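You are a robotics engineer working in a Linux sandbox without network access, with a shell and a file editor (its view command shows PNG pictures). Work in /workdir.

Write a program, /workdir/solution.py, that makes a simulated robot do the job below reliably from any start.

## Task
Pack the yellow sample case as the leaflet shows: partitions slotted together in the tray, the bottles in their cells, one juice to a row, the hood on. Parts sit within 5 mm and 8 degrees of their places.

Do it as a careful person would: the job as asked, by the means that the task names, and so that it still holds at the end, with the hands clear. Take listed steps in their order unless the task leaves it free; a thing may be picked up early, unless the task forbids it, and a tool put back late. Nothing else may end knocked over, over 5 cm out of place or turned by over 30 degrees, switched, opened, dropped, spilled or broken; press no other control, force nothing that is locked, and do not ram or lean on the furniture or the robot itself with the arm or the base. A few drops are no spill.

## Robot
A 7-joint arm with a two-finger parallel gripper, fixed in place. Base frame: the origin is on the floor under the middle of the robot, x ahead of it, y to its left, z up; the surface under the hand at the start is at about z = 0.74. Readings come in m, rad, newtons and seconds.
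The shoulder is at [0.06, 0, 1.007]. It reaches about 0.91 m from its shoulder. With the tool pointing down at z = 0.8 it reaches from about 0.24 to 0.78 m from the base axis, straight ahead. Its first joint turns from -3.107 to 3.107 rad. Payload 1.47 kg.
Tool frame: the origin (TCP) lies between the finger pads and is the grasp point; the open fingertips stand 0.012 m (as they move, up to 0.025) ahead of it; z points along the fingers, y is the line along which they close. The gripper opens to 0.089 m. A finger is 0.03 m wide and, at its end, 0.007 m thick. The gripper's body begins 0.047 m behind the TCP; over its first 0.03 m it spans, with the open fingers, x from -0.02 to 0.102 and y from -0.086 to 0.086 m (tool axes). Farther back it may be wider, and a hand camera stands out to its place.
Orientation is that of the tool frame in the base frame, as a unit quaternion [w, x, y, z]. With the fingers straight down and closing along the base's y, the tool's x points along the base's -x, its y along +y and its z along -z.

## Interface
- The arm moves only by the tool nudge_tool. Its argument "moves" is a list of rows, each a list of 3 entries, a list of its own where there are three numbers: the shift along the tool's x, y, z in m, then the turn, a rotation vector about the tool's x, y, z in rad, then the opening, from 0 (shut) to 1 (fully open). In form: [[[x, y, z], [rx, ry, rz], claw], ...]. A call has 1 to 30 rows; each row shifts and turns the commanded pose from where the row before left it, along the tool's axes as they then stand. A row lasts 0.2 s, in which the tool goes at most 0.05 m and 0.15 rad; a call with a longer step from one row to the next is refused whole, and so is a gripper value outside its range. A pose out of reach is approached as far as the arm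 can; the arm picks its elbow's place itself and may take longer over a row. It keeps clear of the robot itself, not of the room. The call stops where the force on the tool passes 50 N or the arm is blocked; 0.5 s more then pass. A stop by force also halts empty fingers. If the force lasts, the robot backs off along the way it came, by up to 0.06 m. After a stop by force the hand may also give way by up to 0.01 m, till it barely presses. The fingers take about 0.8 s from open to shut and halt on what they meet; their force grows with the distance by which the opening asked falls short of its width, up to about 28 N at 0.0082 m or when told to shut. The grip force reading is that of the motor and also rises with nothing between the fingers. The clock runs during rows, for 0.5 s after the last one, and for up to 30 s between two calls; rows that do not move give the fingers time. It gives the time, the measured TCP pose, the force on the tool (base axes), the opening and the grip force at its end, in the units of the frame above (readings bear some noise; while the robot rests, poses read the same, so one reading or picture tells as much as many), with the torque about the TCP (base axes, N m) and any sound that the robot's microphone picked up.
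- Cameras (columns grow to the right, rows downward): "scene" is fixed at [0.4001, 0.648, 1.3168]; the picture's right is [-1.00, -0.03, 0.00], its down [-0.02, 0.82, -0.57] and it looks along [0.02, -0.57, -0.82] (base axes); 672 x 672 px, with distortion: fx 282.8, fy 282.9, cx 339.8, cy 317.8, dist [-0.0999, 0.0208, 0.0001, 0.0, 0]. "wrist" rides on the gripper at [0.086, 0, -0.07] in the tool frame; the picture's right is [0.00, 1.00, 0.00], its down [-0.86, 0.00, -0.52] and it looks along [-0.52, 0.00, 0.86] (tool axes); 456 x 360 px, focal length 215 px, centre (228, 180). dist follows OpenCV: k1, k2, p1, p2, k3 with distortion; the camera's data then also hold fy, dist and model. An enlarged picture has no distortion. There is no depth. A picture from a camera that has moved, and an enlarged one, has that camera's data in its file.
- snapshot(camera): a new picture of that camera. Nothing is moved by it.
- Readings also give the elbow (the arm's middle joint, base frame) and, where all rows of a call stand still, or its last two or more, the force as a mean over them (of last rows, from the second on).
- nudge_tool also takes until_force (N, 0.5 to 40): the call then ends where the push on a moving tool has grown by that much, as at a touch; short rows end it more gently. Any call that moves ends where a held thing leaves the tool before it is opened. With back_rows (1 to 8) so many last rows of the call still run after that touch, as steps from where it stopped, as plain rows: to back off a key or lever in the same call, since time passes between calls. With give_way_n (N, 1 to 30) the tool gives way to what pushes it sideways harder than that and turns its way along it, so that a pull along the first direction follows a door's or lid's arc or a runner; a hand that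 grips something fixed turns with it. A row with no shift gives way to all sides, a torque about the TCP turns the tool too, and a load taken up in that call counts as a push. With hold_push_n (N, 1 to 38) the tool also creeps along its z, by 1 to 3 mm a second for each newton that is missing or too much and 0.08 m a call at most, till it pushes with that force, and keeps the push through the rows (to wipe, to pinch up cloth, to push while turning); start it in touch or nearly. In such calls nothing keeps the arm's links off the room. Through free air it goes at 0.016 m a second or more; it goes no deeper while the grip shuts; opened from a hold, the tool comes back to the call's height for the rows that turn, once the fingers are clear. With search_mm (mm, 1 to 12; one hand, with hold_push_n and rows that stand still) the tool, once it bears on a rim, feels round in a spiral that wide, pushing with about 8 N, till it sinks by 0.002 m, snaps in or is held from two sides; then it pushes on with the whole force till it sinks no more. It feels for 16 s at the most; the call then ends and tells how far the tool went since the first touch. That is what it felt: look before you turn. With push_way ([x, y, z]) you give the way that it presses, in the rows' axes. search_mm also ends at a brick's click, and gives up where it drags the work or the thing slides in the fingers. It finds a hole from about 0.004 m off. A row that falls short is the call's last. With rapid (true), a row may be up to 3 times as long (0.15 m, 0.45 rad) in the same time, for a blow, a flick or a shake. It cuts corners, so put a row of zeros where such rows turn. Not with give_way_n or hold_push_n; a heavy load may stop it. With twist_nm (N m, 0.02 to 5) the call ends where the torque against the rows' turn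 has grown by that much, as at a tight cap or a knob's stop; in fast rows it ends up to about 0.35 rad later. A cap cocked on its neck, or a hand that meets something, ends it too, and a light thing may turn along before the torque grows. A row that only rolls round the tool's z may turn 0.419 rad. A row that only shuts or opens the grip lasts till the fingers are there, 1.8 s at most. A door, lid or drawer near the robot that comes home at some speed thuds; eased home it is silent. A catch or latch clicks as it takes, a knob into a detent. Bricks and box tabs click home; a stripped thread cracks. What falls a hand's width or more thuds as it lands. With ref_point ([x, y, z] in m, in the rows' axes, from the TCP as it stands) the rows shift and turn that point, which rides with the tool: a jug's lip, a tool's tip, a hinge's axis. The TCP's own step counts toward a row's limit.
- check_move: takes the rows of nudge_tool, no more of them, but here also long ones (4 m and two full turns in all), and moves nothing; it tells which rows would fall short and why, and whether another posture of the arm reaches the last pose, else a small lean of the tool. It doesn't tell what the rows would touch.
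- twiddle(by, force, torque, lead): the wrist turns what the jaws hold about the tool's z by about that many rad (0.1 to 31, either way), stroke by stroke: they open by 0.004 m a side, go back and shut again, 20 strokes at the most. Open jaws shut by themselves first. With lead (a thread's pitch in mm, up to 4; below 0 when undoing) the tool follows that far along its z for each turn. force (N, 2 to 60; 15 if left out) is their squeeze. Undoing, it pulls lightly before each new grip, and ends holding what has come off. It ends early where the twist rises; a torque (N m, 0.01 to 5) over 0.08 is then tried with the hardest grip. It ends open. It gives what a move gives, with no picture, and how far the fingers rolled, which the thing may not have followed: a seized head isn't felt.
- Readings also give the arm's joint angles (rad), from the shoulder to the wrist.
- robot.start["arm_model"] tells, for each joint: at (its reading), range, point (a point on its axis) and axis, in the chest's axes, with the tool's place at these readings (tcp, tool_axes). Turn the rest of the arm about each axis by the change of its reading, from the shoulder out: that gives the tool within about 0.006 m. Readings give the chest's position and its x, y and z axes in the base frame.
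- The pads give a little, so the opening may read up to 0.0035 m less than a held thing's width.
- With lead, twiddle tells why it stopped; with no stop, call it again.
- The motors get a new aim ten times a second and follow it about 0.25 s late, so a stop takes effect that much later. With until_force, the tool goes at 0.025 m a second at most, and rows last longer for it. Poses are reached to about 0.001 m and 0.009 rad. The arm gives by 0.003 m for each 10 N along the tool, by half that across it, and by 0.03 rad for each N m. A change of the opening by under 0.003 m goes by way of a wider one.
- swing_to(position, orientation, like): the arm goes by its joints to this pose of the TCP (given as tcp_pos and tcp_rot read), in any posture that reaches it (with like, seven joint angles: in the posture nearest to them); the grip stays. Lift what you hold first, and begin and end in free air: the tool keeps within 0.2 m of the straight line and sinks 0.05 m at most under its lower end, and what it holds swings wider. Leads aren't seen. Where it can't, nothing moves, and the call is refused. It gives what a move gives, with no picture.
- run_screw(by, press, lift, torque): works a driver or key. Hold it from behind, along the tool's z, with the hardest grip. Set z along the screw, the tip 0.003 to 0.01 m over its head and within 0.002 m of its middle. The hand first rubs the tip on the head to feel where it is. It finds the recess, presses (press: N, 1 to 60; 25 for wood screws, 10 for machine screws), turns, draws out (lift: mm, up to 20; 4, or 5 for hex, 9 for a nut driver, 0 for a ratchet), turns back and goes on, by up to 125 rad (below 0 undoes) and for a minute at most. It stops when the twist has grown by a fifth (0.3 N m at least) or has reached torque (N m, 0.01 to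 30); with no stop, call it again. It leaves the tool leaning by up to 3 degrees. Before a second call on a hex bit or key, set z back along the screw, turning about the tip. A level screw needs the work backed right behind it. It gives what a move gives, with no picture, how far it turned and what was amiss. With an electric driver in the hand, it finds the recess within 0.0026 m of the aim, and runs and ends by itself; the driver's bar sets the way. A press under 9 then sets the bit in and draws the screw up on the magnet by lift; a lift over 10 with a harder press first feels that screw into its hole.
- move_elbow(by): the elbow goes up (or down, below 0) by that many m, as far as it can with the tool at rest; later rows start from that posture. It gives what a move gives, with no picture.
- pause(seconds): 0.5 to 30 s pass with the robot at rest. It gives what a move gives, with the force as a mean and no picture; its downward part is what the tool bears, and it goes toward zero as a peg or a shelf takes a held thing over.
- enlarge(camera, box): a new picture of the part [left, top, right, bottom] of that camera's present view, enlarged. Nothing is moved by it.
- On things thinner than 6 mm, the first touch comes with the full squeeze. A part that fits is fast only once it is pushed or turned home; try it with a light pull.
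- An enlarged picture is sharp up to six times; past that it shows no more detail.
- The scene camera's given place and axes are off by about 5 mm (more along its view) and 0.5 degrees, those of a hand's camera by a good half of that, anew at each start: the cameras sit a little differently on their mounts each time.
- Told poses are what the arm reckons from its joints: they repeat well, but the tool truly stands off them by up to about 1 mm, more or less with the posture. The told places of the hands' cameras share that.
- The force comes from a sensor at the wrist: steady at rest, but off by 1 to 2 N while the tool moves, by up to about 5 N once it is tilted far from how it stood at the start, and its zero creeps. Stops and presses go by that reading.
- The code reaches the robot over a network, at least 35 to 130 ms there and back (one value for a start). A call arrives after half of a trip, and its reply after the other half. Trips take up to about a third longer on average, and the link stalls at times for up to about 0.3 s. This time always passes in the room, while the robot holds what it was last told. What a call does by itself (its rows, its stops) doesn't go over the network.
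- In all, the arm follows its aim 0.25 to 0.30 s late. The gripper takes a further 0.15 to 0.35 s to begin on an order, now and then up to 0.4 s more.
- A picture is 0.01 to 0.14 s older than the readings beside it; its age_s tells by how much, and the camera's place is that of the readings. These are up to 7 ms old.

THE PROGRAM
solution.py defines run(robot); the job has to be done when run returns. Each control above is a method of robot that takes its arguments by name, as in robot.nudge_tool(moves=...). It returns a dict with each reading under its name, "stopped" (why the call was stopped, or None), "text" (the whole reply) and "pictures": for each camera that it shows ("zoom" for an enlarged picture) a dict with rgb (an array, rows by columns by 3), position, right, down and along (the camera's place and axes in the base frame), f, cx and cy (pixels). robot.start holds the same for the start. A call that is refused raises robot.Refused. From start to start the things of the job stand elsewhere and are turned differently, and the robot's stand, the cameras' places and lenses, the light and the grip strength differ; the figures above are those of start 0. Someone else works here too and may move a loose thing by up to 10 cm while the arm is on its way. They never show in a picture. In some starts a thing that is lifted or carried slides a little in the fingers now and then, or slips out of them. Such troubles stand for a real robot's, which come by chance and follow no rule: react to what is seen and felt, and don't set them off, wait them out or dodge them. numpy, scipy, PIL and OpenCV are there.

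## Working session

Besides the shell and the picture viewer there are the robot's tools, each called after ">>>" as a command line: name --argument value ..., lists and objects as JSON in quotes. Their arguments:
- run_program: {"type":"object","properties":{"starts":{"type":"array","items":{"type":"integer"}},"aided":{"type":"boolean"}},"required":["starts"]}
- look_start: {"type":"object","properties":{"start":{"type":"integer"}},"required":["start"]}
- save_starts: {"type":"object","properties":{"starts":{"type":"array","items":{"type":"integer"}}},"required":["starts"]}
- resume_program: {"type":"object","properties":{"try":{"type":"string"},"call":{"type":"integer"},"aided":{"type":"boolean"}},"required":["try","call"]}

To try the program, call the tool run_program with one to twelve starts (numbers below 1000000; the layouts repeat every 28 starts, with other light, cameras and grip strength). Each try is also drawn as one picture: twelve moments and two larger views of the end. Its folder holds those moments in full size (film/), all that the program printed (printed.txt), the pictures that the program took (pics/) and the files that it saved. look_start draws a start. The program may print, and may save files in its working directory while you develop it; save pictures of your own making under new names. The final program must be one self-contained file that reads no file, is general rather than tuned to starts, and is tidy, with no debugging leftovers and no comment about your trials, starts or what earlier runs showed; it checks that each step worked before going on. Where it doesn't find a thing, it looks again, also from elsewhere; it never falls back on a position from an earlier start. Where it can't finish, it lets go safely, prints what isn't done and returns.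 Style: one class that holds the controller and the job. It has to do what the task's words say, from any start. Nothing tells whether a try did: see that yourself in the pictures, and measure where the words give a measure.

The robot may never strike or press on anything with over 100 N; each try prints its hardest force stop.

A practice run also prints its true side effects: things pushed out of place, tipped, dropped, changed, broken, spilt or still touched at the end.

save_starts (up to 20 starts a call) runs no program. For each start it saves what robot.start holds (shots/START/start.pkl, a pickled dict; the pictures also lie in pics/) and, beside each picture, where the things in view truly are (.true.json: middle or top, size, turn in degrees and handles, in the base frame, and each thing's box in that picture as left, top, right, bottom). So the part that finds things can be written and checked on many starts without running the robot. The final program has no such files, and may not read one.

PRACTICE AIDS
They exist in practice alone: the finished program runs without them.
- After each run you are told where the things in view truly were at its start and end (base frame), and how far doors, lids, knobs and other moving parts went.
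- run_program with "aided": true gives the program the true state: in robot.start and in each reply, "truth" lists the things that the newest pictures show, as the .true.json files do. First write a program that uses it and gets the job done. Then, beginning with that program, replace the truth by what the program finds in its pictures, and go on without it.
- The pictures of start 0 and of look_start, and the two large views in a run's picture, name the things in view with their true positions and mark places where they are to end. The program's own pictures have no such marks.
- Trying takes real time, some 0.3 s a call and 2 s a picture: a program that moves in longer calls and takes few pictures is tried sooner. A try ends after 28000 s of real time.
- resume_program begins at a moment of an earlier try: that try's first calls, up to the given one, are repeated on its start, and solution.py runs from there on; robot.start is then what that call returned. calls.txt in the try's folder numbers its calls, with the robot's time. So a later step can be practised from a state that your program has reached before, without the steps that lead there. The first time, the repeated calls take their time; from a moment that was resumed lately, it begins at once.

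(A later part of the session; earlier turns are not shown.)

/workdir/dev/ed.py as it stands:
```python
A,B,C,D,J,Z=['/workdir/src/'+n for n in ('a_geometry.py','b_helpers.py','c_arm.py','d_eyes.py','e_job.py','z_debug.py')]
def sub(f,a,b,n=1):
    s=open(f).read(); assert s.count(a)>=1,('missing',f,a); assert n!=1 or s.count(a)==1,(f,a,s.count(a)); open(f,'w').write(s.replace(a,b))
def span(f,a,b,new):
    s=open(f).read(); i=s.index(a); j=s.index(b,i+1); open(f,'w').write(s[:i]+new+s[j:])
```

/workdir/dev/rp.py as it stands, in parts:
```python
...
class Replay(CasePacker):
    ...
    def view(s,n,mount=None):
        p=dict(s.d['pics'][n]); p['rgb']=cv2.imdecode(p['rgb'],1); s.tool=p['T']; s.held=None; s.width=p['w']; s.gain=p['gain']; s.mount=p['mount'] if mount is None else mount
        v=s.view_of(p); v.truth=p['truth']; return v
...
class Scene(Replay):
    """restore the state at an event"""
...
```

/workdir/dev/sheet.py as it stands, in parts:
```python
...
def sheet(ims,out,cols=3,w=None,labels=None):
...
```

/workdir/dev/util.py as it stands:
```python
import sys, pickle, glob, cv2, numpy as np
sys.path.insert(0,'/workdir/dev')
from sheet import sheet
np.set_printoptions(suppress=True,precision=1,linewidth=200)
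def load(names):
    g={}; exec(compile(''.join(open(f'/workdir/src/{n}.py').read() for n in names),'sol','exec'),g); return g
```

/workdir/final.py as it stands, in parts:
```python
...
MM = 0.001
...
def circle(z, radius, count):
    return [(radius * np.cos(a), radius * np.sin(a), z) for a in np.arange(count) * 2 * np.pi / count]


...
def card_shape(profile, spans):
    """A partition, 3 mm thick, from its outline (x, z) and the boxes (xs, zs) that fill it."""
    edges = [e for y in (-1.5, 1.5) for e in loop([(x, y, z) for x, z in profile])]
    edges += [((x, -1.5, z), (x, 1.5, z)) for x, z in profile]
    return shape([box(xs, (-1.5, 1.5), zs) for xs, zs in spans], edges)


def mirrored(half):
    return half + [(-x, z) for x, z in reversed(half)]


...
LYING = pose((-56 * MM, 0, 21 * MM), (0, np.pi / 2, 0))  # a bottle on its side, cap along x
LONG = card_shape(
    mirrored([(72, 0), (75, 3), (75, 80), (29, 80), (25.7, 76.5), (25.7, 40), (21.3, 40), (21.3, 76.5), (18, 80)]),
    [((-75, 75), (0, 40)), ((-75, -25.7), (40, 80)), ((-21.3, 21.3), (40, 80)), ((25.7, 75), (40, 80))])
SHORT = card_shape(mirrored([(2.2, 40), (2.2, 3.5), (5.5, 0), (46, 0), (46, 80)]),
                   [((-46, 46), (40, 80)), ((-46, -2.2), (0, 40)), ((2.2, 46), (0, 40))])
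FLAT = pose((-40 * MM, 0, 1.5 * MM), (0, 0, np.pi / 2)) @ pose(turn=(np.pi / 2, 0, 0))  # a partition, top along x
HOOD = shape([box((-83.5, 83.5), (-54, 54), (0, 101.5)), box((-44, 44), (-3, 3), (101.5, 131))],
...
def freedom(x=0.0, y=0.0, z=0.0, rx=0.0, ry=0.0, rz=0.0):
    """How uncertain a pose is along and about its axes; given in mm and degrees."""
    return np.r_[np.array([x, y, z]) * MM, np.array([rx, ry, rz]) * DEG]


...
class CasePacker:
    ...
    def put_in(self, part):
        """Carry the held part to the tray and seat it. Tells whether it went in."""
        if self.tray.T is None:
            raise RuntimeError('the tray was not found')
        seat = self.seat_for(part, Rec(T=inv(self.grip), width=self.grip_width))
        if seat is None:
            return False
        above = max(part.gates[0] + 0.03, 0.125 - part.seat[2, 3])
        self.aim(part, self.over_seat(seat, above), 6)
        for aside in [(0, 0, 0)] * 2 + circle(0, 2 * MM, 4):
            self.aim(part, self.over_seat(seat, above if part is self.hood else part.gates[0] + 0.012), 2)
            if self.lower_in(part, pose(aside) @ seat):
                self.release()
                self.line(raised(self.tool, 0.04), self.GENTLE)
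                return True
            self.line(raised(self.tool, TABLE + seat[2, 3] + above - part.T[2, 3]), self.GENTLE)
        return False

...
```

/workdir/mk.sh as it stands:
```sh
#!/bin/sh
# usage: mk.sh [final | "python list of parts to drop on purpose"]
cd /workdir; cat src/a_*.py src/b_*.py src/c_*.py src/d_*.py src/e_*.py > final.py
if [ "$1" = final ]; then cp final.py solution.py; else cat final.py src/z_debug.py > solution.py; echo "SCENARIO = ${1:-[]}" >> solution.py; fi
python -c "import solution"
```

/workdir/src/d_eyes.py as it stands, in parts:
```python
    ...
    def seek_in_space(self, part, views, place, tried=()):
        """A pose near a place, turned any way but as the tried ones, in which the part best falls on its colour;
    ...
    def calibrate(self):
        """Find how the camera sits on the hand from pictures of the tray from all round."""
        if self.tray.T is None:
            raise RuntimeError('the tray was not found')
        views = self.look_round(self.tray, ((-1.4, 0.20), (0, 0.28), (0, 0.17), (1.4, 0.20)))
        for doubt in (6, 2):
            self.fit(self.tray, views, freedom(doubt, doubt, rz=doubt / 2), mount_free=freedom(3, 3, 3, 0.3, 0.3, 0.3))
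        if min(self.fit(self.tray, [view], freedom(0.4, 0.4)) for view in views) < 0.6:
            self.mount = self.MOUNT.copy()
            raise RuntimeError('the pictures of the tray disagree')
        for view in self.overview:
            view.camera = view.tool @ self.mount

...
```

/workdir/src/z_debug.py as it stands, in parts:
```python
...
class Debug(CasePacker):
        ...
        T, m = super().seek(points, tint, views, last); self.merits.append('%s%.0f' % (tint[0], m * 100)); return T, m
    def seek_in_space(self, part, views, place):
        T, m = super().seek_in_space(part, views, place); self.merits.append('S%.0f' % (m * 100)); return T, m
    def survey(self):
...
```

```bash
cd /workdir && export OMP_NUM_THREADS=1 && PYTHONPATH=dev python - <<'EOF'
from ed import *
span(A, "LONG = card_shape(", "FLAT = ", '''LONG = card_shape(
    mirrored([(71.6, 0), (74.6, 3), (74.6, 80), (29, 80), (25.7, 76.5), (25.7, 40), (21.3, 40), (21.3, 76.5), (18, 80)]),
    [((-74.6, 74.6), (0, 40)), ((-74.6, -25.7), (40, 80)), ((-21.3, 21.3), (40, 80)), ((25.7, 74.6), (40, 80))])
SHORT = card_shape(mirrored([(2.2, 40), (2.2, 3.5), (5.5, 0), (45.8, 0), (45.8, 80)]),
                   [((-45.8, 45.8), (40, 80)), ((-45.8, -2.2), (0, 40)), ((2.2, 45.8), (0, 40))])
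''')
sub(J, "for aside in [(0, 0, 0)] * 2 + circle(0, 2 * MM, 4):", "for aside in [(0, 0, 0)] * 2 + circle(0, 1.2 * MM, 4) + circle(0, 2.4 * MM, 4):")
sub(D, "mount_free=freedom(3, 3, 3, 0.3, 0.3, 0.3))", "mount_free=freedom(3, 3, 4, 0.3, 0.3, 0.3))")
EOF
./mk.sh; grep -n "HELD" runs/035_start297/log.txt | head -6 | cut -c1-150; cd dev; python rp.py 035_start297 21
```

```text
16:  f10 t83 long partition HELD [12, 13, 14, 15] 0.81 d [-2.2 -0.4 -0.6] [ 0.   1.1 -0.2] ERR [-1.4 -0.1 -0.5] yaw 0.1 tilt 1.0/0
18:  f12 t86 long partition HELD [16, 17, 18, 19] 0.90 d [-0.8 -0.1  0. ] [-0.1  0.7  0. ] ERR [-2.2 -0.7 -0.8] yaw -0.4 tilt 0.8/1
29:  f19 t136 short partition 1 HELD [23, 24, 25, 26] 0.92 d [-1.8 -0.1 -5.8] [ 0.1 -0.4 -0.3] ERR [-1.8 -0.3 -5.2] yaw 0.1 tilt 0.6/0
31:  f21 t140 short partition 1 HELD [27, 28, 29, 30] 0.94 d [-0.   0.2 -0.8] [ 0.  -0.1 -0.1] ERR [-1.5 -0.1 -6. ] yaw -0.5 tilt 0.2/1
40:  f27 t188 short partition 2 HELD [34, 35, 36, 37] 0.93 d [ 0.3 -0.3  0.5] [ 0.2 -0.7 -0.1] ERR [-0.6 -0.2  0.2] yaw 0.3 tilt 0.8/1
42:  f29 t191 short partition 2 HELD [38, 39, 40, 41] 0.91 d [-0.   0.1 -1.8] [ 0.  -0.  -0.1] ERR [-0.5 -0.4 -1.5] yaw -0.3 tilt 0.2/0
```

View /tmp/s.png

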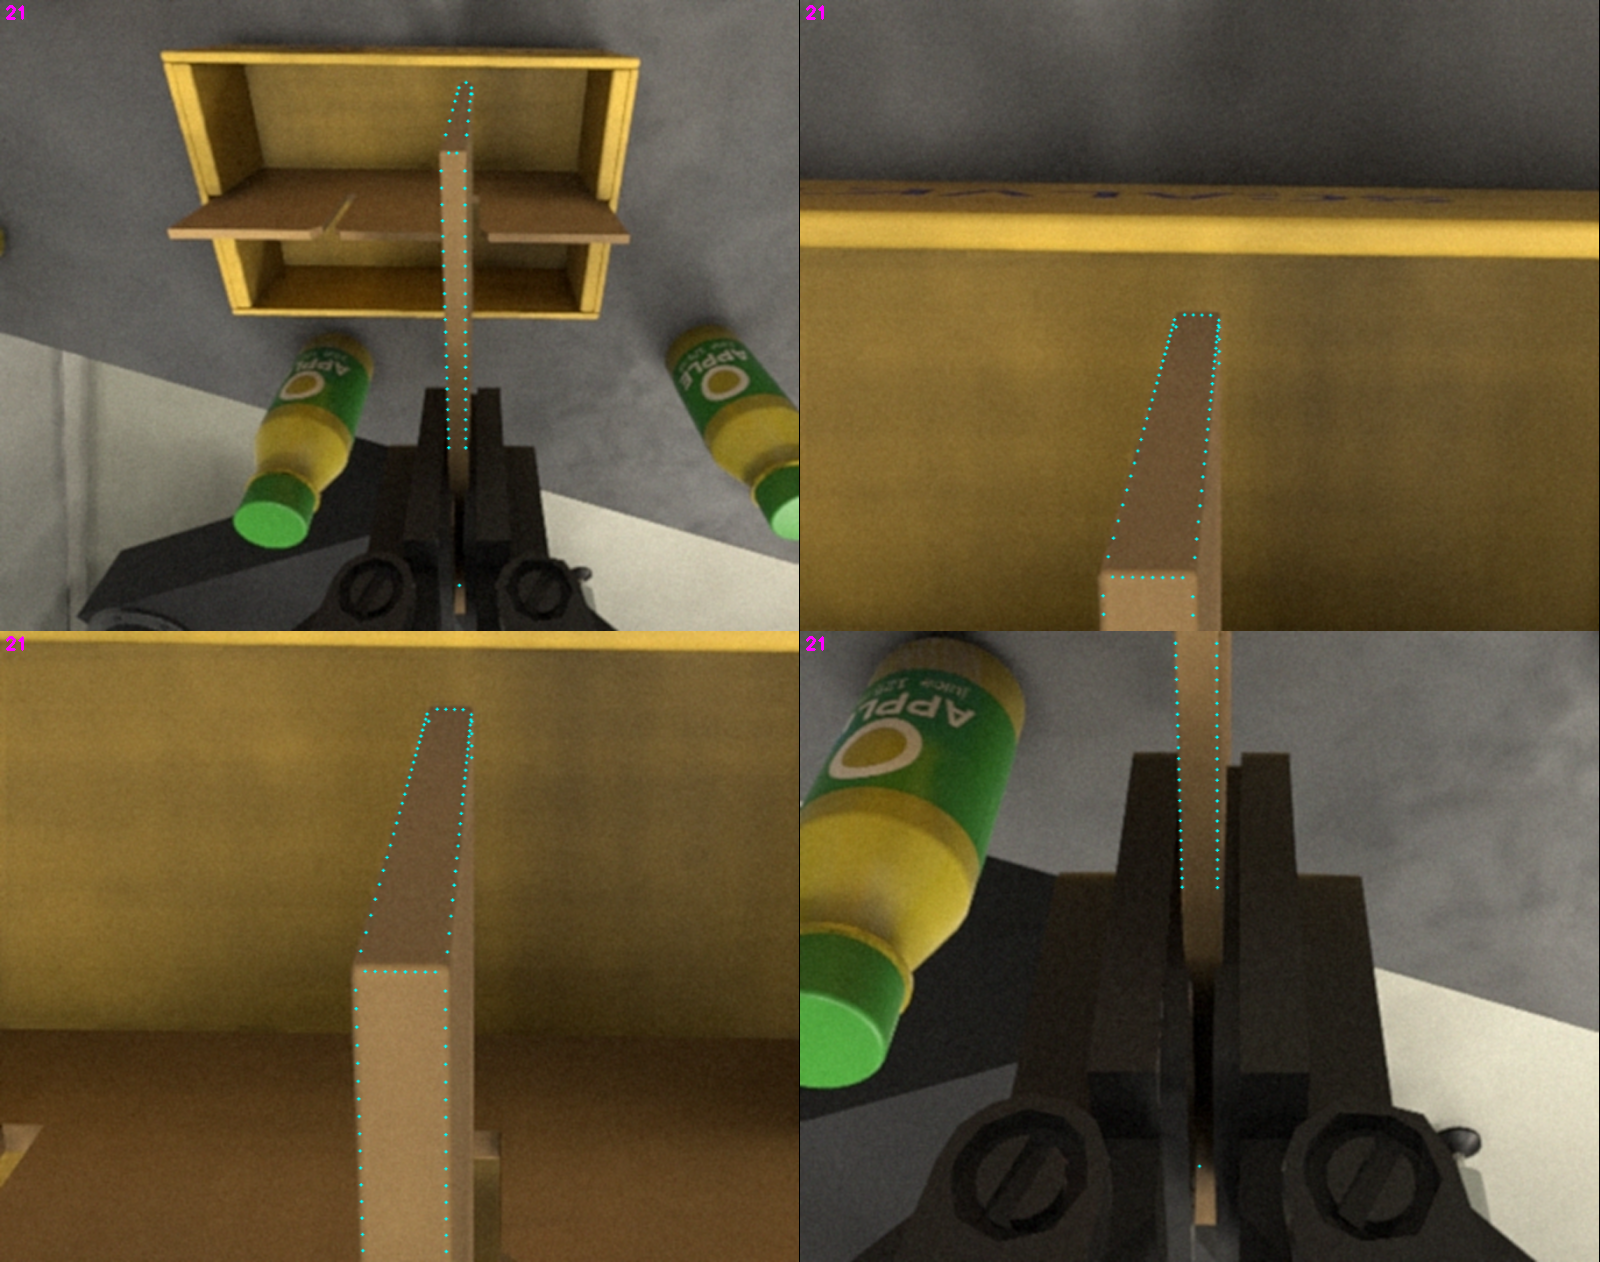

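```bash
cd /workdir && ./mk.sh "['hood','hood','hood']"
```

```text
(no output)
```

>>> run_program --starts '[303,288,309,311,314,318,322,327]' --aided true

```text
start 303: the program crashed; ended at 697 s after 528 calls; force stops 0; side effects: none; picture: runs/036_start303/film.png
truly, at the start (base frame, m): shelf tray middle [0.568, 0.236, 0.765], turned 51.0 degrees; long partition middle [0.504, 0.541, 0.786], turned -53.0 degrees; short partition middle [0.428, 0.483, 0.786], turned -53.0 degrees; short partition middle [0.466, 0.512, 0.786], turned -53.0 degrees; orange juice bottle middle [0.473, 0.097, 0.796], turned -157.0 degrees; orange juice bottle middle [0.549, 0.39, 0.796], turned 130.0 degrees; orange juice bottle middle [0.651, 0.508, 0.796], turned 117.0 degrees; apple juice bottle middle [0.389, 0.08, 0.796], turned -110.0 degrees; apple juice bottle middle [0.631, 0.369, 0.796], turned 168.0 degrees; apple juice bottle middle [0.414, 0.264, 0.796], turned -96.0 degrees; case hood middle [0.55, -0.046, 0.805], turned 178.0 degrees; partition holder middle [0.465, 0.512, 0.752], turned -53.0 degrees
truly, at the end (base frame, m): shelf tray middle [0.568, 0.235, 0.765], turned 51.0 degrees; long partition middle [0.567, 0.235, 0.783], turned -129.0 degrees; short partition middle [0.582, 0.253, 0.783], turned 141.0 degrees; short partition middle [0.553, 0.217, 0.783], turned 141.0 degrees; orange juice bottle middle [0.556, 0.183, 0.799], turned -150.0 degrees; orange juice bottle middle [0.617, 0.257, 0.799], turned 120.0 degrees; orange juice bottle middle [0.587, 0.22, 0.799], turned 99.0 degrees; apple juice bottle middle [0.52, 0.213, 0.799], turned -95.0 degrees; apple juice bottle middle [0.549, 0.251, 0.799], turned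 163.0 degrees; apple juice bottle middle [0.58, 0.287, 0.799], turned -104.0 degrees; case hood middle [0.491, 0.357, 0.794], turned -139.0 degrees; partition holder middle [0.464, 0.511, 0.752], turned -53.0 degrees; leaflet middle [0.829, 0.295, 0.873], turned -97.0 degrees
test drop; looking again
test drop; looking again
the fingers met something beside the hood; looking again
Traceback (most recent call last):
  File "solution.py", line 1551, in run
    try: d.run()
         ~~~~~^^
  File "solution.py", line 1450, in run
    self.work()
    ~~~~~~~~~^^
  File "solution.py", line 1548, in work
    super().work()
    ~~~~~~~~~~~~^^
  File "solution.py", line 1431, in work
    self.next_step()
    ~~~~~~~~~~~~~~^^
  File "solution.py", line 1529, in next_step
    try: super().next_step()
         ~~~~~~~~~~~~~~~~~^^
  File "solution.py", line 1421, in next_step
    self.pack(part)
    ~~~~~~~~~^^^^^^
  File "solution.py", line 1525, in pack
    log('PACK', part.name, 't%.0f' % self.time); super().pack(part)
                                                 ~~~~~~~~~~~~^^^^^^
  File "solution.py", line 1404, in pack
    self.fetch(part)
    ~~~~~~~~~~^^^^^^
  File "solution.py", line 1287, in fetch
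    self.locate(part)
    ~~~~~~~~~~~^^^^^^
  File "solution.py", line 950, in locate
    self.locate_stray(part)
    ~~~~~~~~~~~~~~~~~^^^^^^
  File "solution.py", line 1501, in locate_stray
    try: super().locate_stray(part)
         ~~~~~~~~~~~~~~~~~~~~^^^^^^
  File "solution.py", line 976, in locate_stray
    tried.append(self.seek_in_space(part, views, apply(guess, part.shape.middle), tried[1:])[0])
                 ~~~~~~~~~~~~~~~~~~^^^^^^^^^^^^^^^^^^^^^^^^^^^^^^^^^^^^^^^^^^^^^^^^^^^^^^^^^
TypeError: Debug.seek_in_space() takes 4 positional arguments but 5 were given

start 288: the program crashed; ended at 575 s after 445 calls; force stops 0; side effects: none; picture: runs/036_start288/film.png
truly, at the start (base frame, m): shelf tray middle [0.531, 0.278, 0.765], turned -124.0 degrees; long partition middle [0.487, 0.576, 0.786], turned -86.0 degrees; short partition middle [0.391, 0.57, 0.786], turned -86.0 degrees; short partition middle [0.439, 0.573, 0.786], turned -86.0 degrees; orange juice bottle middle [0.347, 0.15, 0.796], turned 54.0 degrees; orange juice bottle middle [0.59, 0.573, 0.796], turned 101.0 degrees; orange juice bottle middle [0.344, 0.46, 0.796], turned -103.0 degrees; apple juice bottle middle [0.378, 0.052, 0.796], turned -11.0 degrees; apple juice bottle middle [0.534, 0.032, 0.796], turned 71.0 degrees; apple juice bottle middle [0.36, 0.367, 0.796], turned -146.0 degrees; case hood middle [0.43, -0.11, 0.805], turned -32.0 degrees; partition holder middle [0.437, 0.573, 0.752], turned -86.0 degrees
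truly, at the end (base frame, m): shelf tray middle [0.532, 0.278, 0.765], turned -123.0 degrees; long partition middle [0.531, 0.278, 0.783], turned -123.0 degrees; short partition middle [0.545, 0.298, 0.783], turned 146.0 degrees; short partition middle [0.518, 0.258, 0.783], turned 146.0 degrees; orange juice bottle middle [0.525, 0.225, 0.799], turned 52.0 degrees; orange juice bottle middle [0.578, 0.305, 0.799], turned 84.0 degrees; orange juice bottle middle [0.551, 0.266, 0.799], turned -133.0 degrees; apple juice bottle middle [0.538, 0.332, 0.799], turned 14.0 degrees; apple juice bottle middle [0.511, 0.292, 0.799], turned 100.0 degrees; apple juice bottle middle [0.485, 0.252, 0.799], turned -166.0 degrees; case hood middle [0.593, 0.065, 0.797], turned 32.0 degrees; leaflet middle [0.754, 0.17, 0.873], turned -83.0 degrees
test drop; looking again
Traceback (most recent call last):
  File "solution.py", line 1551, in run
    try: d.run()
         ~~~~~^^
  File "solution.py", line 1450, in run
    self.work()
    ~~~~~~~~~^^
  File "solution.py", line 1548, in work
    super().work()
    ~~~~~~~~~~~~^^
  File "solution.py", line 1431, in work
    self.next_step()
    ~~~~~~~~~~~~~~^^
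  File "solution.py", line 1529, in next_step
    try: super().next_step()
         ~~~~~~~~~~~~~~~~~^^
  File "solution.py", line 1421, in next_step
    self.pack(part)
    ~~~~~~~~~^^^^^^
  File "solution.py", line 1525, in pack
    log('PACK', part.name, 't%.0f' % self.time); super().pack(part)
                                                 ~~~~~~~~~~~~^^^^^^
  File "solution.py", line 1404, in pack
    self.fetch(part)
    ~~~~~~~~~~^^^^^^
  File "solution.py", line 1287, in fetch
    self.locate(part)
    ~~~~~~~~~~~^^^^^^
  File "solution.py", line 950, in locate
    self.locate_stray(part)
    ~~~~~~~~~~~~~~~~~^^^^^^
  File "solution.py", line 1501, in locate_stray
    try: super().locate_stray(part)
         ~~~~~~~~~~~~~~~~~~~~^^^^^^
  File "solution.py", line 976, in locate_stray
    tried.append(self.seek_in_space(part, views, apply(guess, part.shape.middle), tried[1:])[0])
                 ~~~~~~~~~~~~~~~~~~^^^^^^^^^^^^^^^^^^^^^^^^^^^^^^^^^^^^^^^^^^^^^^^^^^^^^^^^^
TypeError: Debug.seek_in_space() takes 4 positional arguments but 5 were given

start 309: the program crashed; ended at 673 s after 537 calls; force stops 0; side effects: none; picture: runs/036_start309/film.png
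truly, at the start (base frame, m): shelf tray middle [0.353, 0.504, 0.765], turned -52.0 degrees; long partition middle [0.173, 0.758, 0.786], turned -43.0 degrees; short partition middle [0.108, 0.687, 0.786], turned -43.0 degrees; short partition middle [0.14, 0.722, 0.786], turned -43.0 degrees; orange juice bottle middle [0.475, 0.371, 0.796], turned 122.0 degrees; orange juice bottle middle [0.201, 0.486, 0.796], turned 94.0 degrees; orange juice bottle middle [0.106, 0.553, 0.796], turned -49.0 degrees; apple juice bottle middle [0.325, 0.377, 0.796], turned 63.0 degrees; apple juice bottle middle [0.181, 0.569, 0.796], turned 26.0 degrees; apple juice bottle middle [0.309, 0.671, 0.796], turned -132.0 degrees; case hood middle [0.598, 0.271, 0.805], turned -4.0 degrees
truly, at the end (base frame, m): shelf tray middle [0.352, 0.503, 0.765], turned -52.0 degrees; long partition middle [0.352, 0.503, 0.783], turned -53.0 degrees; short partition middle [0.368, 0.484, 0.783], turned -142.0 degrees; short partition middle [0.338, 0.522, 0.783], turned -142.0 degrees; orange juice bottle middle [0.363, 0.45, 0.799], turned 136.0 degrees; orange juice bottle middle [0.304, 0.527, 0.799], turned 90.0 degrees; orange juice bottle middle [0.332, 0.488, 0.799], turned -73.0 degrees; apple juice bottle middle [0.371, 0.517, 0.799], turned 67.0 degrees; apple juice bottle middle [0.342, 0.556, 0.799], turned 23.0 degrees; apple juice bottle middle [0.4, 0.48, 0.799], turned -147.0 degrees; case hood middle [0.528, 0.351, 0.794], turned 33.0 degrees; leaflet middle [0.525, 0.7, 0.873], turned -45.0 degrees
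the orange bottle 3 slipped out of the fingers; looking again
the apple bottle 3 slipped out of the fingers; looking again
test drop; looking again
Traceback (most recent call last):
  File "solution.py", line 1551, in run
    try: d.run()
         ~~~~~^^
  File "solution.py", line 1450, in run
    self.work()
    ~~~~~~~~~^^
  File "solution.py", line 1548, in work
    super().work()
    ~~~~~~~~~~~~^^
  File "solution.py", line 1431, in work
    self.next_step()
    ~~~~~~~~~~~~~~^^
  File "solution.py", line 1529, in next_step
    try: super().next_step()
         ~~~~~~~~~~~~~~~~~^^
  File "solution.py", line 1421, in next_step
    self.pack(part)
    ~~~~~~~~~^^^^^^
  File "solution.py", line 1525, in pack
    log('PACK', part.name, 't%.0f' % self.time); super().pack(part)
                                                 ~~~~~~~~~~~~^^^^^^
  File "solution.py", line 1404, in pack
    self.fetch(part)
    ~~~~~~~~~~^^^^^^
  File "solution.py", line 1287, in fetch
    self.locate(part)
    ~~~~~~~~~~~^^^^^^
  File "solution.py", line 950, in locate
    self.locate_stray(part)
    ~~~~~~~~~~~~~~~~~^^^^^^
  File "solution.py", line 1501, in locate_stray
    try: super().locate_stray(part)
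         ~~~~~~~~~~~~~~~~~~~~^^^^^^
  File "solution.py", line 976, in locate_stray
    tried.append(self.seek_in_space(part, views, apply(guess, part.shape.middle), tried[1:])[0])
                 ~~~~~~~~~~~~~~~~~~^^^^^^^^^^^^^^^^^^^^^^^^^^^^^^^^^^^^^^^^^^^^^^^^^^^^^^^^^
TypeError: Debug.seek_in_space() takes 4 positional arguments but 5 were given

start 311: the program crashed; ended at 660 s after 533 calls; force stops 0; side effects: none; picture: runs/036_start311/film.png
truly, at the start (base frame, m): shelf tray middle [0.458, 0.208, 0.765], turned -179.0 degrees; long partition middle [0.47, 0.419, 0.786], turned -81.0 degrees; short partition middle [0.375, 0.404, 0.786], turned -81.0 degrees; short partition middle [0.423, 0.412, 0.786], turned -81.0 degrees; orange juice bottle middle [0.599, 0.371, 0.796], turned 64.0 degrees; orange juice bottle middle [0.614, 0.173, 0.796], turned -7.0 degrees; orange juice bottle middle [0.492, 0.302, 0.796], turned 94.0 degrees; apple juice bottle middle [0.58, 0.078, 0.796], turned -84.0 degrees; apple juice bottle middle [0.336, 0.093, 0.796], turned -54.0 degrees; apple juice bottle middle [0.486, 0.058, 0.796], turned -79.0 degrees; case hood middle [0.431, -0.138, 0.805], turned 42.0 degrees; leaflet middle [0.8, 0.13, 0.873], turned -105.0 degrees; partition holder middle [0.421, 0.411, 0.752], turned -81.0 degrees
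truly, at the end (base frame, m): shelf tray middle [0.459, 0.208, 0.765], turned -179.0 degrees; long partition middle [0.46, 0.208, 0.783], turned -179.0 degrees; short partition middle [0.436, 0.207, 0.783], turned -86.0 degrees; short partition middle [0.483, 0.209, 0.783], turned -89.0 degrees; orange juice bottle middle [0.506, 0.233, 0.799], turned 57.0 degrees; orange juice bottle middle [0.458, 0.232, 0.799], turned 6.0 degrees; orange juice bottle middle [0.411, 0.231, 0.799], turned 93.0 degrees; apple juice bottle middle [0.46, 0.184, 0.799], turned -70.0 degrees; apple juice bottle middle [0.507, 0.185, 0.799], turned -52.0 degrees; apple juice bottle middle [0.412, 0.184, 0.799], turned -60.0 degrees; case hood middle [0.466, 0.058, 0.794], turned -10.0 degrees; leaflet middle [0.8, 0.13, 0.873], turned -105.0 degrees; partition holder middle [0.422, 0.412, 0.752], turned -81.0 degrees
test drop; looking again
test drop; looking again
test drop; looking again
Traceback (most recent call last):
  File "solution.py", line 1551, in run
    try: d.run()
         ~~~~~^^
  File "solution.py", line 1450, in run
    self.work()
    ~~~~~~~~~^^
  File "solution.py", line 1548, in work
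    super().work()
    ~~~~~~~~~~~~^^
  File "solution.py", line 1431, in work
    self.next_step()
    ~~~~~~~~~~~~~~^^
  File "solution.py", line 1529, in next_step
    try: super().next_step()
         ~~~~~~~~~~~~~~~~~^^
  File "solution.py", line 1421, in next_step
    self.pack(part)
    ~~~~~~~~~^^^^^^
  File "solution.py", line 1525, in pack
    log('PACK', part.name, 't%.0f' % self.time); super().pack(part)
                                                 ~~~~~~~~~~~~^^^^^^
  File "solution.py", line 1404, in pack
    self.fetch(part)
    ~~~~~~~~~~^^^^^^
  File "solution.py", line 1287, in fetch
    self.locate(part)
    ~~~~~~~~~~~^^^^^^
  File "solution.py", line 950, in locate
    self.locate_stray(part)
    ~~~~~~~~~~~~~~~~~^^^^^^
  File "solution.py", line 1501, in locate_stray
    try: super().locate_stray(part)
         ~~~~~~~~~~~~~~~~~~~~^^^^^^
  File "solution.py", line 976, in locate_stray
    tried.append(self.seek_in_space(part, views, apply(guess, part.shape.middle), tried[1:])[0])
                 ~~~~~~~~~~~~~~~~~~^^^^^^^^^^^^^^^^^^^^^^^^^^^^^^^^^^^^^^^^^^^^^^^^^^^^^^^^^
TypeError: Debug.seek_in_space() takes 4 positional arguments but 5 were given

start 314: the program crashed; ended at 342 s after 282 calls; force stops 0; side effects: none; picture: runs/036_start314/film.png
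truly, at the start (base frame, m): shelf tray middle [0.413, 0.143, 0.765], turned -81.0 degrees; long partition middle [0.502, 0.439, 0.786], turned -106.0 degrees; short partition middle [0.41, 0.466, 0.786], turned -106.0 degrees; short partition middle [0.456, 0.452, 0.786], turned -106.0 degrees; orange juice bottle middle [0.543, 0.317, 0.796], turned -79.0 degrees; orange juice bottle middle [0.437, 0.309, 0.796], turned 93.0 degrees; orange juice bottle middle [0.597, 0.412, 0.796], turned -174.0 degrees; apple juice bottle middle [0.46, 0.006, 0.796], turned -89.0 degrees; apple juice bottle middle [0.581, 0.02, 0.796], turned 132.0 degrees; apple juice bottle middle [0.596, -0.121, 0.796], turned 163.0 degrees; case hood middle [0.467, -0.218, 0.805], turned -74.0 degrees; partition holder middle [0.454, 0.453, 0.752], turned -106.0 degrees
truly, at the end (base frame, m): shelf tray middle [0.412, 0.143, 0.765], turned -81.0 degrees; long partition middle [0.412, 0.143, 0.783], turned -81.0 degrees; short partition middle [0.408, 0.167, 0.783], turned -171.0 degrees; short partition middle [0.416, 0.119, 0.783], turned -171.0 degrees; orange juice bottle middle [0.428, 0.194, 0.799], turned -85.0 degrees; orange juice bottle middle [0.475, 0.322, 0.761], turned -21.0 degrees; orange juice bottle middle [0.435, 0.146, 0.799], turned 169.0 degrees; apple juice bottle middle [0.46, 0.006, 0.796], turned -89.0 degrees; apple juice bottle middle [0.581, 0.02, 0.796], turned 132.0 degrees; apple juice bottle middle [0.596, -0.121, 0.796], turned 163.0 degrees; case hood middle [0.467, -0.218, 0.805], turned -74.0 degrees; partition holder middle [0.453, 0.453, 0.752], turned -107.0 degrees; leaflet middle [0.741, 0.18, 0.873], turned -91.0 degrees
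the orange bottle 3 slipped out of the fingers; looking again
Traceback (most recent call last):
  File "solution.py", line 1551, in run
    try: d.run()
         ~~~~~^^
  File "solution.py", line 1450, in run
    self.work()
    ~~~~~~~~~^^
  File "solution.py", line 1548, in work
    super().work()
    ~~~~~~~~~~~~^^
  File "solution.py", line 1431, in work
    self.next_step()
    ~~~~~~~~~~~~~~^^
  File "solution.py", line 1529, in next_step
    try: super().next_step()
         ~~~~~~~~~~~~~~~~~^^
  File "solution.py", line 1421, in next_step
    self.pack(part)
    ~~~~~~~~~^^^^^^
  File "solution.py", line 1525, in pack
    log('PACK', part.name, 't%.0f' % self.time); super().pack(part)
                                                 ~~~~~~~~~~~~^^^^^^
  File "solution.py", line 1404, in pack
    self.fetch(part)
    ~~~~~~~~~~^^^^^^
  File "solution.py", line 1287, in fetch
    self.locate(part)
    ~~~~~~~~~~~^^^^^^
  File "solution.py", line 950, in locate
    self.locate_stray(part)
    ~~~~~~~~~~~~~~~~~^^^^^^
  File "solution.py", line 1501, in locate_stray
    try: super().locate_stray(part)
         ~~~~~~~~~~~~~~~~~~~~^^^^^^
  File "solution.py", line 976, in locate_stray
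    tried.append(self.seek_in_space(part, views, apply(guess, part.shape.middle), tried[1:])[0])
                 ~~~~~~~~~~~~~~~~~~^^^^^^^^^^^^^^^^^^^^^^^^^^^^^^^^^^^^^^^^^^^^^^^^^^^^^^^^^
TypeError: Debug.seek_in_space() takes 4 positional arguments but 5 were given

start 318: the program crashed; ended at 731 s after 578 calls; force stops 0; side effects: none; picture: runs/036_start318/film.png
truly, at the start (base frame, m): shelf tray middle [0.571, 0.242, 0.765], turned 179.0 degrees; long partition middle [0.541, 0.457, 0.786], turned -112.0 degrees; short partition middle [0.452, 0.492, 0.786], turned -112.0 degrees; short partition middle [0.497, 0.475, 0.786], turned -112.0 degrees; orange juice bottle middle [0.512, 0.341, 0.796], turned -29.0 degrees; orange juice bottle middle [0.354, 0.441, 0.796], turned -56.0 degrees; orange juice bottle middle [0.418, 0.276, 0.796], turned 124.0 degrees; apple juice bottle middle [0.628, 0.048, 0.796], turned 157.0 degrees; apple juice bottle middle [0.403, 0.088, 0.796], turned 140.0 degrees; apple juice bottle middle [0.408, 0.167, 0.796], turned -17.0 degrees; case hood middle [0.478, -0.222, 0.805], turned -105.0 degrees; leaflet middle [0.822, 0.198, 0.873], turned -86.0 degrees; partition holder middle [0.495, 0.475, 0.752], turned -112.0 degrees
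truly, at the end (base frame, m): shelf tray middle [0.572, 0.243, 0.765], turned 179.0 degrees; long partition middle [0.571, 0.244, 0.783], turned 179.0 degrees; short partition middle [0.595, 0.243, 0.783], turned -91.0 degrees; short partition middle [0.547, 0.244, 0.783], turned -91.0 degrees; orange juice bottle middle [0.62, 0.221, 0.799], turned -45.0 degrees; orange juice bottle middle [0.572, 0.219, 0.799], turned -89.0 degrees; orange juice bottle middle [0.524, 0.22, 0.799], turned 111.0 degrees; apple juice bottle middle [0.524, 0.269, 0.799], turned -178.0 degrees; apple juice bottle middle [0.572, 0.268, 0.799], turned 153.0 degrees; apple juice bottle middle [0.62, 0.267, 0.799], turned -17.0 degrees; case hood middle [0.611, 0.072, 0.794], turned -8.0 degrees; leaflet middle [0.822, 0.198, 0.873], turned -86.0 degrees
test drop; looking again
test drop; looking again
the hood slipped out of the fingers; looking again
test drop; looking again
Traceback (most recent call last):
  File "solution.py", line 1551, in run
    try: d.run()
         ~~~~~^^
  File "solution.py", line 1450, in run
    self.work()
    ~~~~~~~~~^^
  File "solution.py", line 1548, in work
    super().work()
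    ~~~~~~~~~~~~^^
  File "solution.py", line 1431, in work
    self.next_step()
    ~~~~~~~~~~~~~~^^
  File "solution.py", line 1529, in next_step
    try: super().next_step()
         ~~~~~~~~~~~~~~~~~^^
  File "solution.py", line 1421, in next_step
    self.pack(part)
    ~~~~~~~~~^^^^^^
  File "solution.py", line 1525, in pack
    log('PACK', part.name, 't%.0f' % self.time); super().pack(part)
                                                 ~~~~~~~~~~~~^^^^^^
  File "solution.py", line 1404, in pack
    self.fetch(part)
    ~~~~~~~~~~^^^^^^
  File "solution.py", line 1287, in fetch
    self.locate(part)
    ~~~~~~~~~~~^^^^^^
  File "solution.py", line 950, in locate
    self.locate_stray(part)
    ~~~~~~~~~~~~~~~~~^^^^^^
  File "solution.py", line 1501, in locate_stray
    try: super().locate_stray(part)
         ~~~~~~~~~~~~~~~~~~~~^^^^^^
  File "solution.py", line 976, in locate_stray
    tried.append(self.seek_in_space(part, views, apply(guess, part.shape.middle), tried[1:])[0])
                 ~~~~~~~~~~~~~~~~~~^^^^^^^^^^^^^^^^^^^^^^^^^^^^^^^^^^^^^^^^^^^^^^^^^^^^^^^^^
TypeError: Debug.seek_in_space() takes 4 positional arguments but 5 were given

start 322: the program crashed; ended at 544 s after 443 calls; force stops 0; side effects: none; picture: runs/036_start322/film.png
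truly, at the start (base frame, m): shelf tray middle [0.467, 0.131, 0.765], turned 9.0 degrees; long partition middle [0.471, 0.406, 0.786], turned -109.0 degrees; short partition middle [0.38, 0.438, 0.786], turned -109.0 degrees; short partition middle [0.425, 0.422, 0.786], turned -109.0 degrees; orange juice bottle middle [0.618, 0.035, 0.796], turned -170.0 degrees; orange juice bottle middle [0.501, 0.291, 0.796], turned -77.0 degrees; orange juice bottle middle [0.348, 0.236, 0.796], turned -79.0 degrees; apple juice bottle middle [0.368, -0.118, 0.796], turned -116.0 degrees; apple juice bottle middle [0.361, 0.029, 0.796], turned -82.0 degrees; apple juice bottle middle [0.629, 0.308, 0.796], turned 44.0 degrees; case hood middle [0.519, -0.096, 0.805], turned -98.0 degrees; partition holder middle [0.424, 0.422, 0.752], turned -109.0 degrees
truly, at the end (base frame, m): shelf tray middle [0.468, 0.132, 0.765], turned 9.0 degrees; long partition middle [0.468, 0.132, 0.783], turned -171.0 degrees; short partition middle [0.444, 0.128, 0.783], turned -82.0 degrees; short partition middle [0.491, 0.135, 0.783], turned -81.0 degrees; orange juice bottle middle [0.51, 0.163, 0.799], turned -154.0 degrees; orange juice bottle middle [0.416, 0.149, 0.799], turned -87.0 degrees; orange juice bottle middle [0.464, 0.156, 0.799], turned -98.0 degrees; apple juice bottle middle [0.472, 0.107, 0.799], turned -80.0 degrees; apple juice bottle middle [0.424, 0.102, 0.799], turned -72.0 degrees; apple juice bottle middle [0.518, 0.116, 0.799], turned 29.0 degrees; case hood middle [0.694, -0.111, 0.805], turned 142.0 degrees; leaflet middle [0.794, 0.166, 0.873], turned -94.0 degrees
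test drop; looking again
Traceback (most recent call last):
  File "solution.py", line 1551, in run
    try: d.run()
         ~~~~~^^
  File "solution.py", line 1450, in run
    self.work()
    ~~~~~~~~~^^
  File "solution.py", line 1548, in work
    super().work()
    ~~~~~~~~~~~~^^
  File "solution.py", line 1431, in work
    self.next_step()
    ~~~~~~~~~~~~~~^^
  File "solution.py", line 1529, in next_step
    try: super().next_step()
         ~~~~~~~~~~~~~~~~~^^
  File "solution.py", line 1421, in next_step
    self.pack(part)
    ~~~~~~~~~^^^^^^
  File "solution.py", line 1525, in pack
    log('PACK', part.name, 't%.0f' % self.time); super().pack(part)
                                                 ~~~~~~~~~~~~^^^^^^
  File "solution.py", line 1404, in pack
    self.fetch(part)
    ~~~~~~~~~~^^^^^^
  File "solution.py", line 1287, in fetch
    self.locate(part)
    ~~~~~~~~~~~^^^^^^
  File "solution.py", line 950, in locate
    self.locate_stray(part)
    ~~~~~~~~~~~~~~~~~^^^^^^
  File "solution.py", line 1501, in locate_stray
    try: super().locate_stray(part)
         ~~~~~~~~~~~~~~~~~~~~^^^^^^
  File "solution.py", line 976, in locate_stray
    tried.append(self.seek_in_space(part, views, apply(guess, part.shape.middle), tried[1:])[0])
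                 ~~~~~~~~~~~~~~~~~~^^^^^^^^^^^^^^^^^^^^^^^^^^^^^^^^^^^^^^^^^^^^^^^^^^^^^^^^^
TypeError: Debug.seek_in_space() takes 4 positional arguments but 5 were given

start 327: the program crashed; ended at 125 s after 91 calls; force stops 0; side effects: none; picture: runs/036_start327/film.png
truly, at the start (base frame, m): shelf tray middle [0.421, 0.438, 0.765], turned -54.0 degrees; long partition middle [0.164, 0.671, 0.786], turned -37.0 degrees; short partition middle [0.105, 0.595, 0.786], turned -37.0 degrees; short partition middle [0.135, 0.633, 0.786], turned -37.0 degrees; orange juice bottle middle [0.199, 0.551, 0.796], turned 21.0 degrees; orange juice bottle middle [0.518, 0.289, 0.796], turned 163.0 degrees; orange juice bottle middle [0.273, 0.668, 0.796], turned -125.0 degrees; apple juice bottle middle [0.276, 0.425, 0.796], turned -102.0 degrees; apple juice bottle middle [0.347, 0.288, 0.796], turned 133.0 degrees; apple juice bottle middle [0.507, 0.499, 0.796], turned 33.0 degrees; case hood middle [0.625, 0.171, 0.805], turned 175.0 degrees; partition holder middle [0.134, 0.632, 0.752], turned -37.0 degrees
truly, at the end (base frame, m): shelf tray middle [0.421, 0.438, 0.765], turned -54.0 degrees; long partition middle [0.35, 0.553, 0.77], turned -44.0 degrees; short partition middle [0.105, 0.595, 0.786], turned -38.0 degrees; short partition middle [0.134, 0.633, 0.786], turned -38.0 degrees; orange juice bottle middle [0.199, 0.551, 0.796], turned 21.0 degrees; orange juice bottle middle [0.518, 0.289, 0.796], turned 163.0 degrees; orange juice bottle middle [0.273, 0.668, 0.796], turned -125.0 degrees; apple juice bottle middle [0.276, 0.425, 0.796], turned -102.0 degrees; apple juice bottle middle [0.347, 0.288, 0.796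], turned 133.0 degrees; apple juice bottle middle [0.507, 0.499, 0.796], turned 33.0 degrees; case hood middle [0.625, 0.171, 0.805], turned 175.0 degrees; partition holder middle [0.133, 0.632, 0.752], turned -38.0 degrees; leaflet middle [0.673, 0.553, 0.873], turned -45.0 degrees
the long partition slipped out of the fingers; looking again
Traceback (most recent call last):
  File "solution.py", line 1551, in run
    try: d.run()
         ~~~~~^^
  File "solution.py", line 1450, in run
    self.work()
    ~~~~~~~~~^^
  File "solution.py", line 1548, in work
    super().work()
    ~~~~~~~~~~~~^^
  File "solution.py", line 1431, in work
    self.next_step()
    ~~~~~~~~~~~~~~^^
  File "solution.py", line 1529, in next_step
    try: super().next_step()
         ~~~~~~~~~~~~~~~~~^^
  File "solution.py", line 1421, in next_step
    self.pack(part)
    ~~~~~~~~~^^^^^^
  File "solution.py", line 1525, in pack
    log('PACK', part.name, 't%.0f' % self.time); super().pack(part)
                                                 ~~~~~~~~~~~~^^^^^^
  File "solution.py", line 1404, in pack
    self.fetch(part)
    ~~~~~~~~~~^^^^^^
  File "solution.py", line 1287, in fetch
    self.locate(part)
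    ~~~~~~~~~~~^^^^^^
  File "solution.py", line 950, in locate
    self.locate_stray(part)
    ~~~~~~~~~~~~~~~~~^^^^^^
  File "solution.py", line 1501, in locate_stray
    try: super().locate_stray(part)
         ~~~~~~~~~~~~~~~~~~~~^^^^^^
  File "solution.py", line 976, in locate_stray
    tried.append(self.seek_in_space(part, views, apply(guess, part.shape.middle), tried[1:])[0])
                 ~~~~~~~~~~~~~~~~~~^^^^^^^^^^^^^^^^^^^^^^^^^^^^^^^^^^^^^^^^^^^^^^^^^^^^^^^^^
TypeError: Debug.seek_in_space() takes 4 positional arguments but 5 were given
```

```bash
cd /workdir && export OMP_NUM_THREADS=1 && PYTHONPATH=dev python - <<'EOF'
from ed import *
sub(Z, "def seek_in_space(self, part, views, place):\n        T, m = super().seek_in_space(part, views, place)", "def seek_in_space(self, *a):\n        T, m = super().seek_in_space(*a)")
EOF
./mk.sh; cd dev; cat > t13.py <<'EOF'
from rp import *
ims=[];L=[]
for s in (303,288,309,311,318,322):
    r=Scene('036_start%d'%s); n=len(r.d['pics'])
    for k in (n-3,n-1): ims.append(r.view(k).rgb.astype('u1')); L.append('%d p%d'%(s,k))
    print(s,[(t['centre'],t['yaw'],t['tilt']) for t in r.d['pics'][n-1]['truth'] if 'hood' in t['name']], [(k,e['kind']) for k,e in enumerate(r.d['events'])][-2:])
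sheet(ims,'/tmp/s.png',4,w=456,labels=L)
EOF
python t13.py; grep -h "SURVEY\|test drop hood" ../runs/036_start{303,288,309,311,318,322}/log.txt | cut -c1-110
```

```text
303 [([0.491, 0.357, 0.794], -139.0, 90)] [(3, 'survey'), (4, 'stray')]
288 [([0.593, 0.065, 0.797], 32.0, 148)] [(1, 'survey'), (2, 'stray')]
309 [([0.528, 0.351, 0.794], 33.0, 90)] [(4, 'survey'), (5, 'stray')]
311 [([0.466, 0.058, 0.794], -10.0, 90)] [(3, 'survey'), (4, 'stray')]
318 [([0.611, 0.072, 0.794], -8.0, 90)] [(4, 'survey'), (5, 'stray')]
322 [([0.694, -0.111, 0.805], 142.0, 180)] [(1, 'survey'), (2, 'stray')]
SURVEY e0 [0, 1, 2, 3, 4, 5] y90 y87 b90 g60 g10 g57 g0 g57 g0 o86 o31 o85 o26 o77 o26 table 348 0.3
NOTE test drop hood [ 578.4   96.1 1004.8]
SURVEY e1 [70, 71, 72, 73, 74, 75] y87 y55 b75 table 350 0.2
NOTE test drop hood [ 560.3  279.2 1020.7]
SURVEY e2 [79, 80, 81, 82, 83, 84] y88 y46 b76 table 349 0.1
SURVEY e3 [88, 89, 90, 91, 92, 93] y89 y41 b74 table 350 -0.0
SURVEY e0 [0, 1, 2, 3, 4, 5] y82 y84 b78 g62 g0 g57 g0 g53 g0 o86 o17 o85 o16 o82 o13 table 298 0.7
NOTE test drop hood [ 556.9  262.3 1002.4]
SURVEY e1 [70, 71, 72, 73, 74, 75] y89 y46 b80 table 299 0.4
SURVEY e0 [0, 1, 2, 3, 4, 5] y91 y91 b89 g60 g0 g58 g0 g57 g0 o98 o51 o89 o51 o88 o51 table 399 45.0
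SURVEY e2 [56, 57, 58, 59, 60, 61] y95 y61 b88 g64 g0 g60 g0 g56 g0 o96 o34 table 399 45.1
SURVEY e3 [75, 76, 77, 78, 79, 80] y95 y49 b91 g69 g0 table 398 45.2
NOTE test drop hood [ 463.6  456.7 1024.2]
SURVEY e4 [88, 89, 90, 91, 92, 93] y89 y44 b84 table 399 45.1
SURVEY e0 [0, 1, 2, 3, 4, 5] y78 y82 b70 g58 g0 g54 g0 g54 g0 o92 o41 o91 o41 o83 o42 table 295 0.3
NOTE test drop hood [ 466.1  -39.9 1013.6]
SURVEY e1 [70, 71, 72, 73, 74, 75] y92 y49 b70 table 299 0.2
NOTE test drop hood [480.1 104.4 991.1]
SURVEY e2 [79, 80, 81, 82, 83, 84] y95 y45 b76 table 299 0.1
NOTE test drop hood [ 486.   164.7 1031.4]
SURVEY e3 [88, 89, 90, 91, 92, 93] y86 y41 b73 table 299 0.3
SURVEY e0 [0, 1, 2, 3, 4, 5] y72 S-2 y79 b78 g64 g0 g59 g0 g43 g0 o95 o42 o89 o42 o87 o42 table 348 0.2
NOTE test drop hood [ 596.9  146.7 1021.7]
SURVEY e1 [70, 71, 72, 73, 74, 75] y89 y34 b74 table 351 0.2
NOTE test drop hood [ 606.4  144.4 1010.9]
SURVEY e2 [79, 80, 81, 82, 83, 84] y86 y34 b74 table 350 0.2
SURVEY e3 [88, 89, 90, 91, 92, 93] y81 y39 b75 table 350 0.1
NOTE test drop hood [ 585.1  210.6 1027.1]
SURVEY e4 [97, 98, 99, 100, 101, 102] y82 y42 b71 table 351 0.2
SURVEY e0 [0, 1, 2, 3, 4, 5] y78 y73 b73 g55 g0 g51 g0 g25 g0 S0 o91 o28 o89 o28 o87 o28 table 298 0.3
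NOTE test drop hood [ 497.5   54.4 1022. ]
SURVEY e1 [70, 71, 72, 73, 74, 75] y86 y46 b70 table 299 0.2
```

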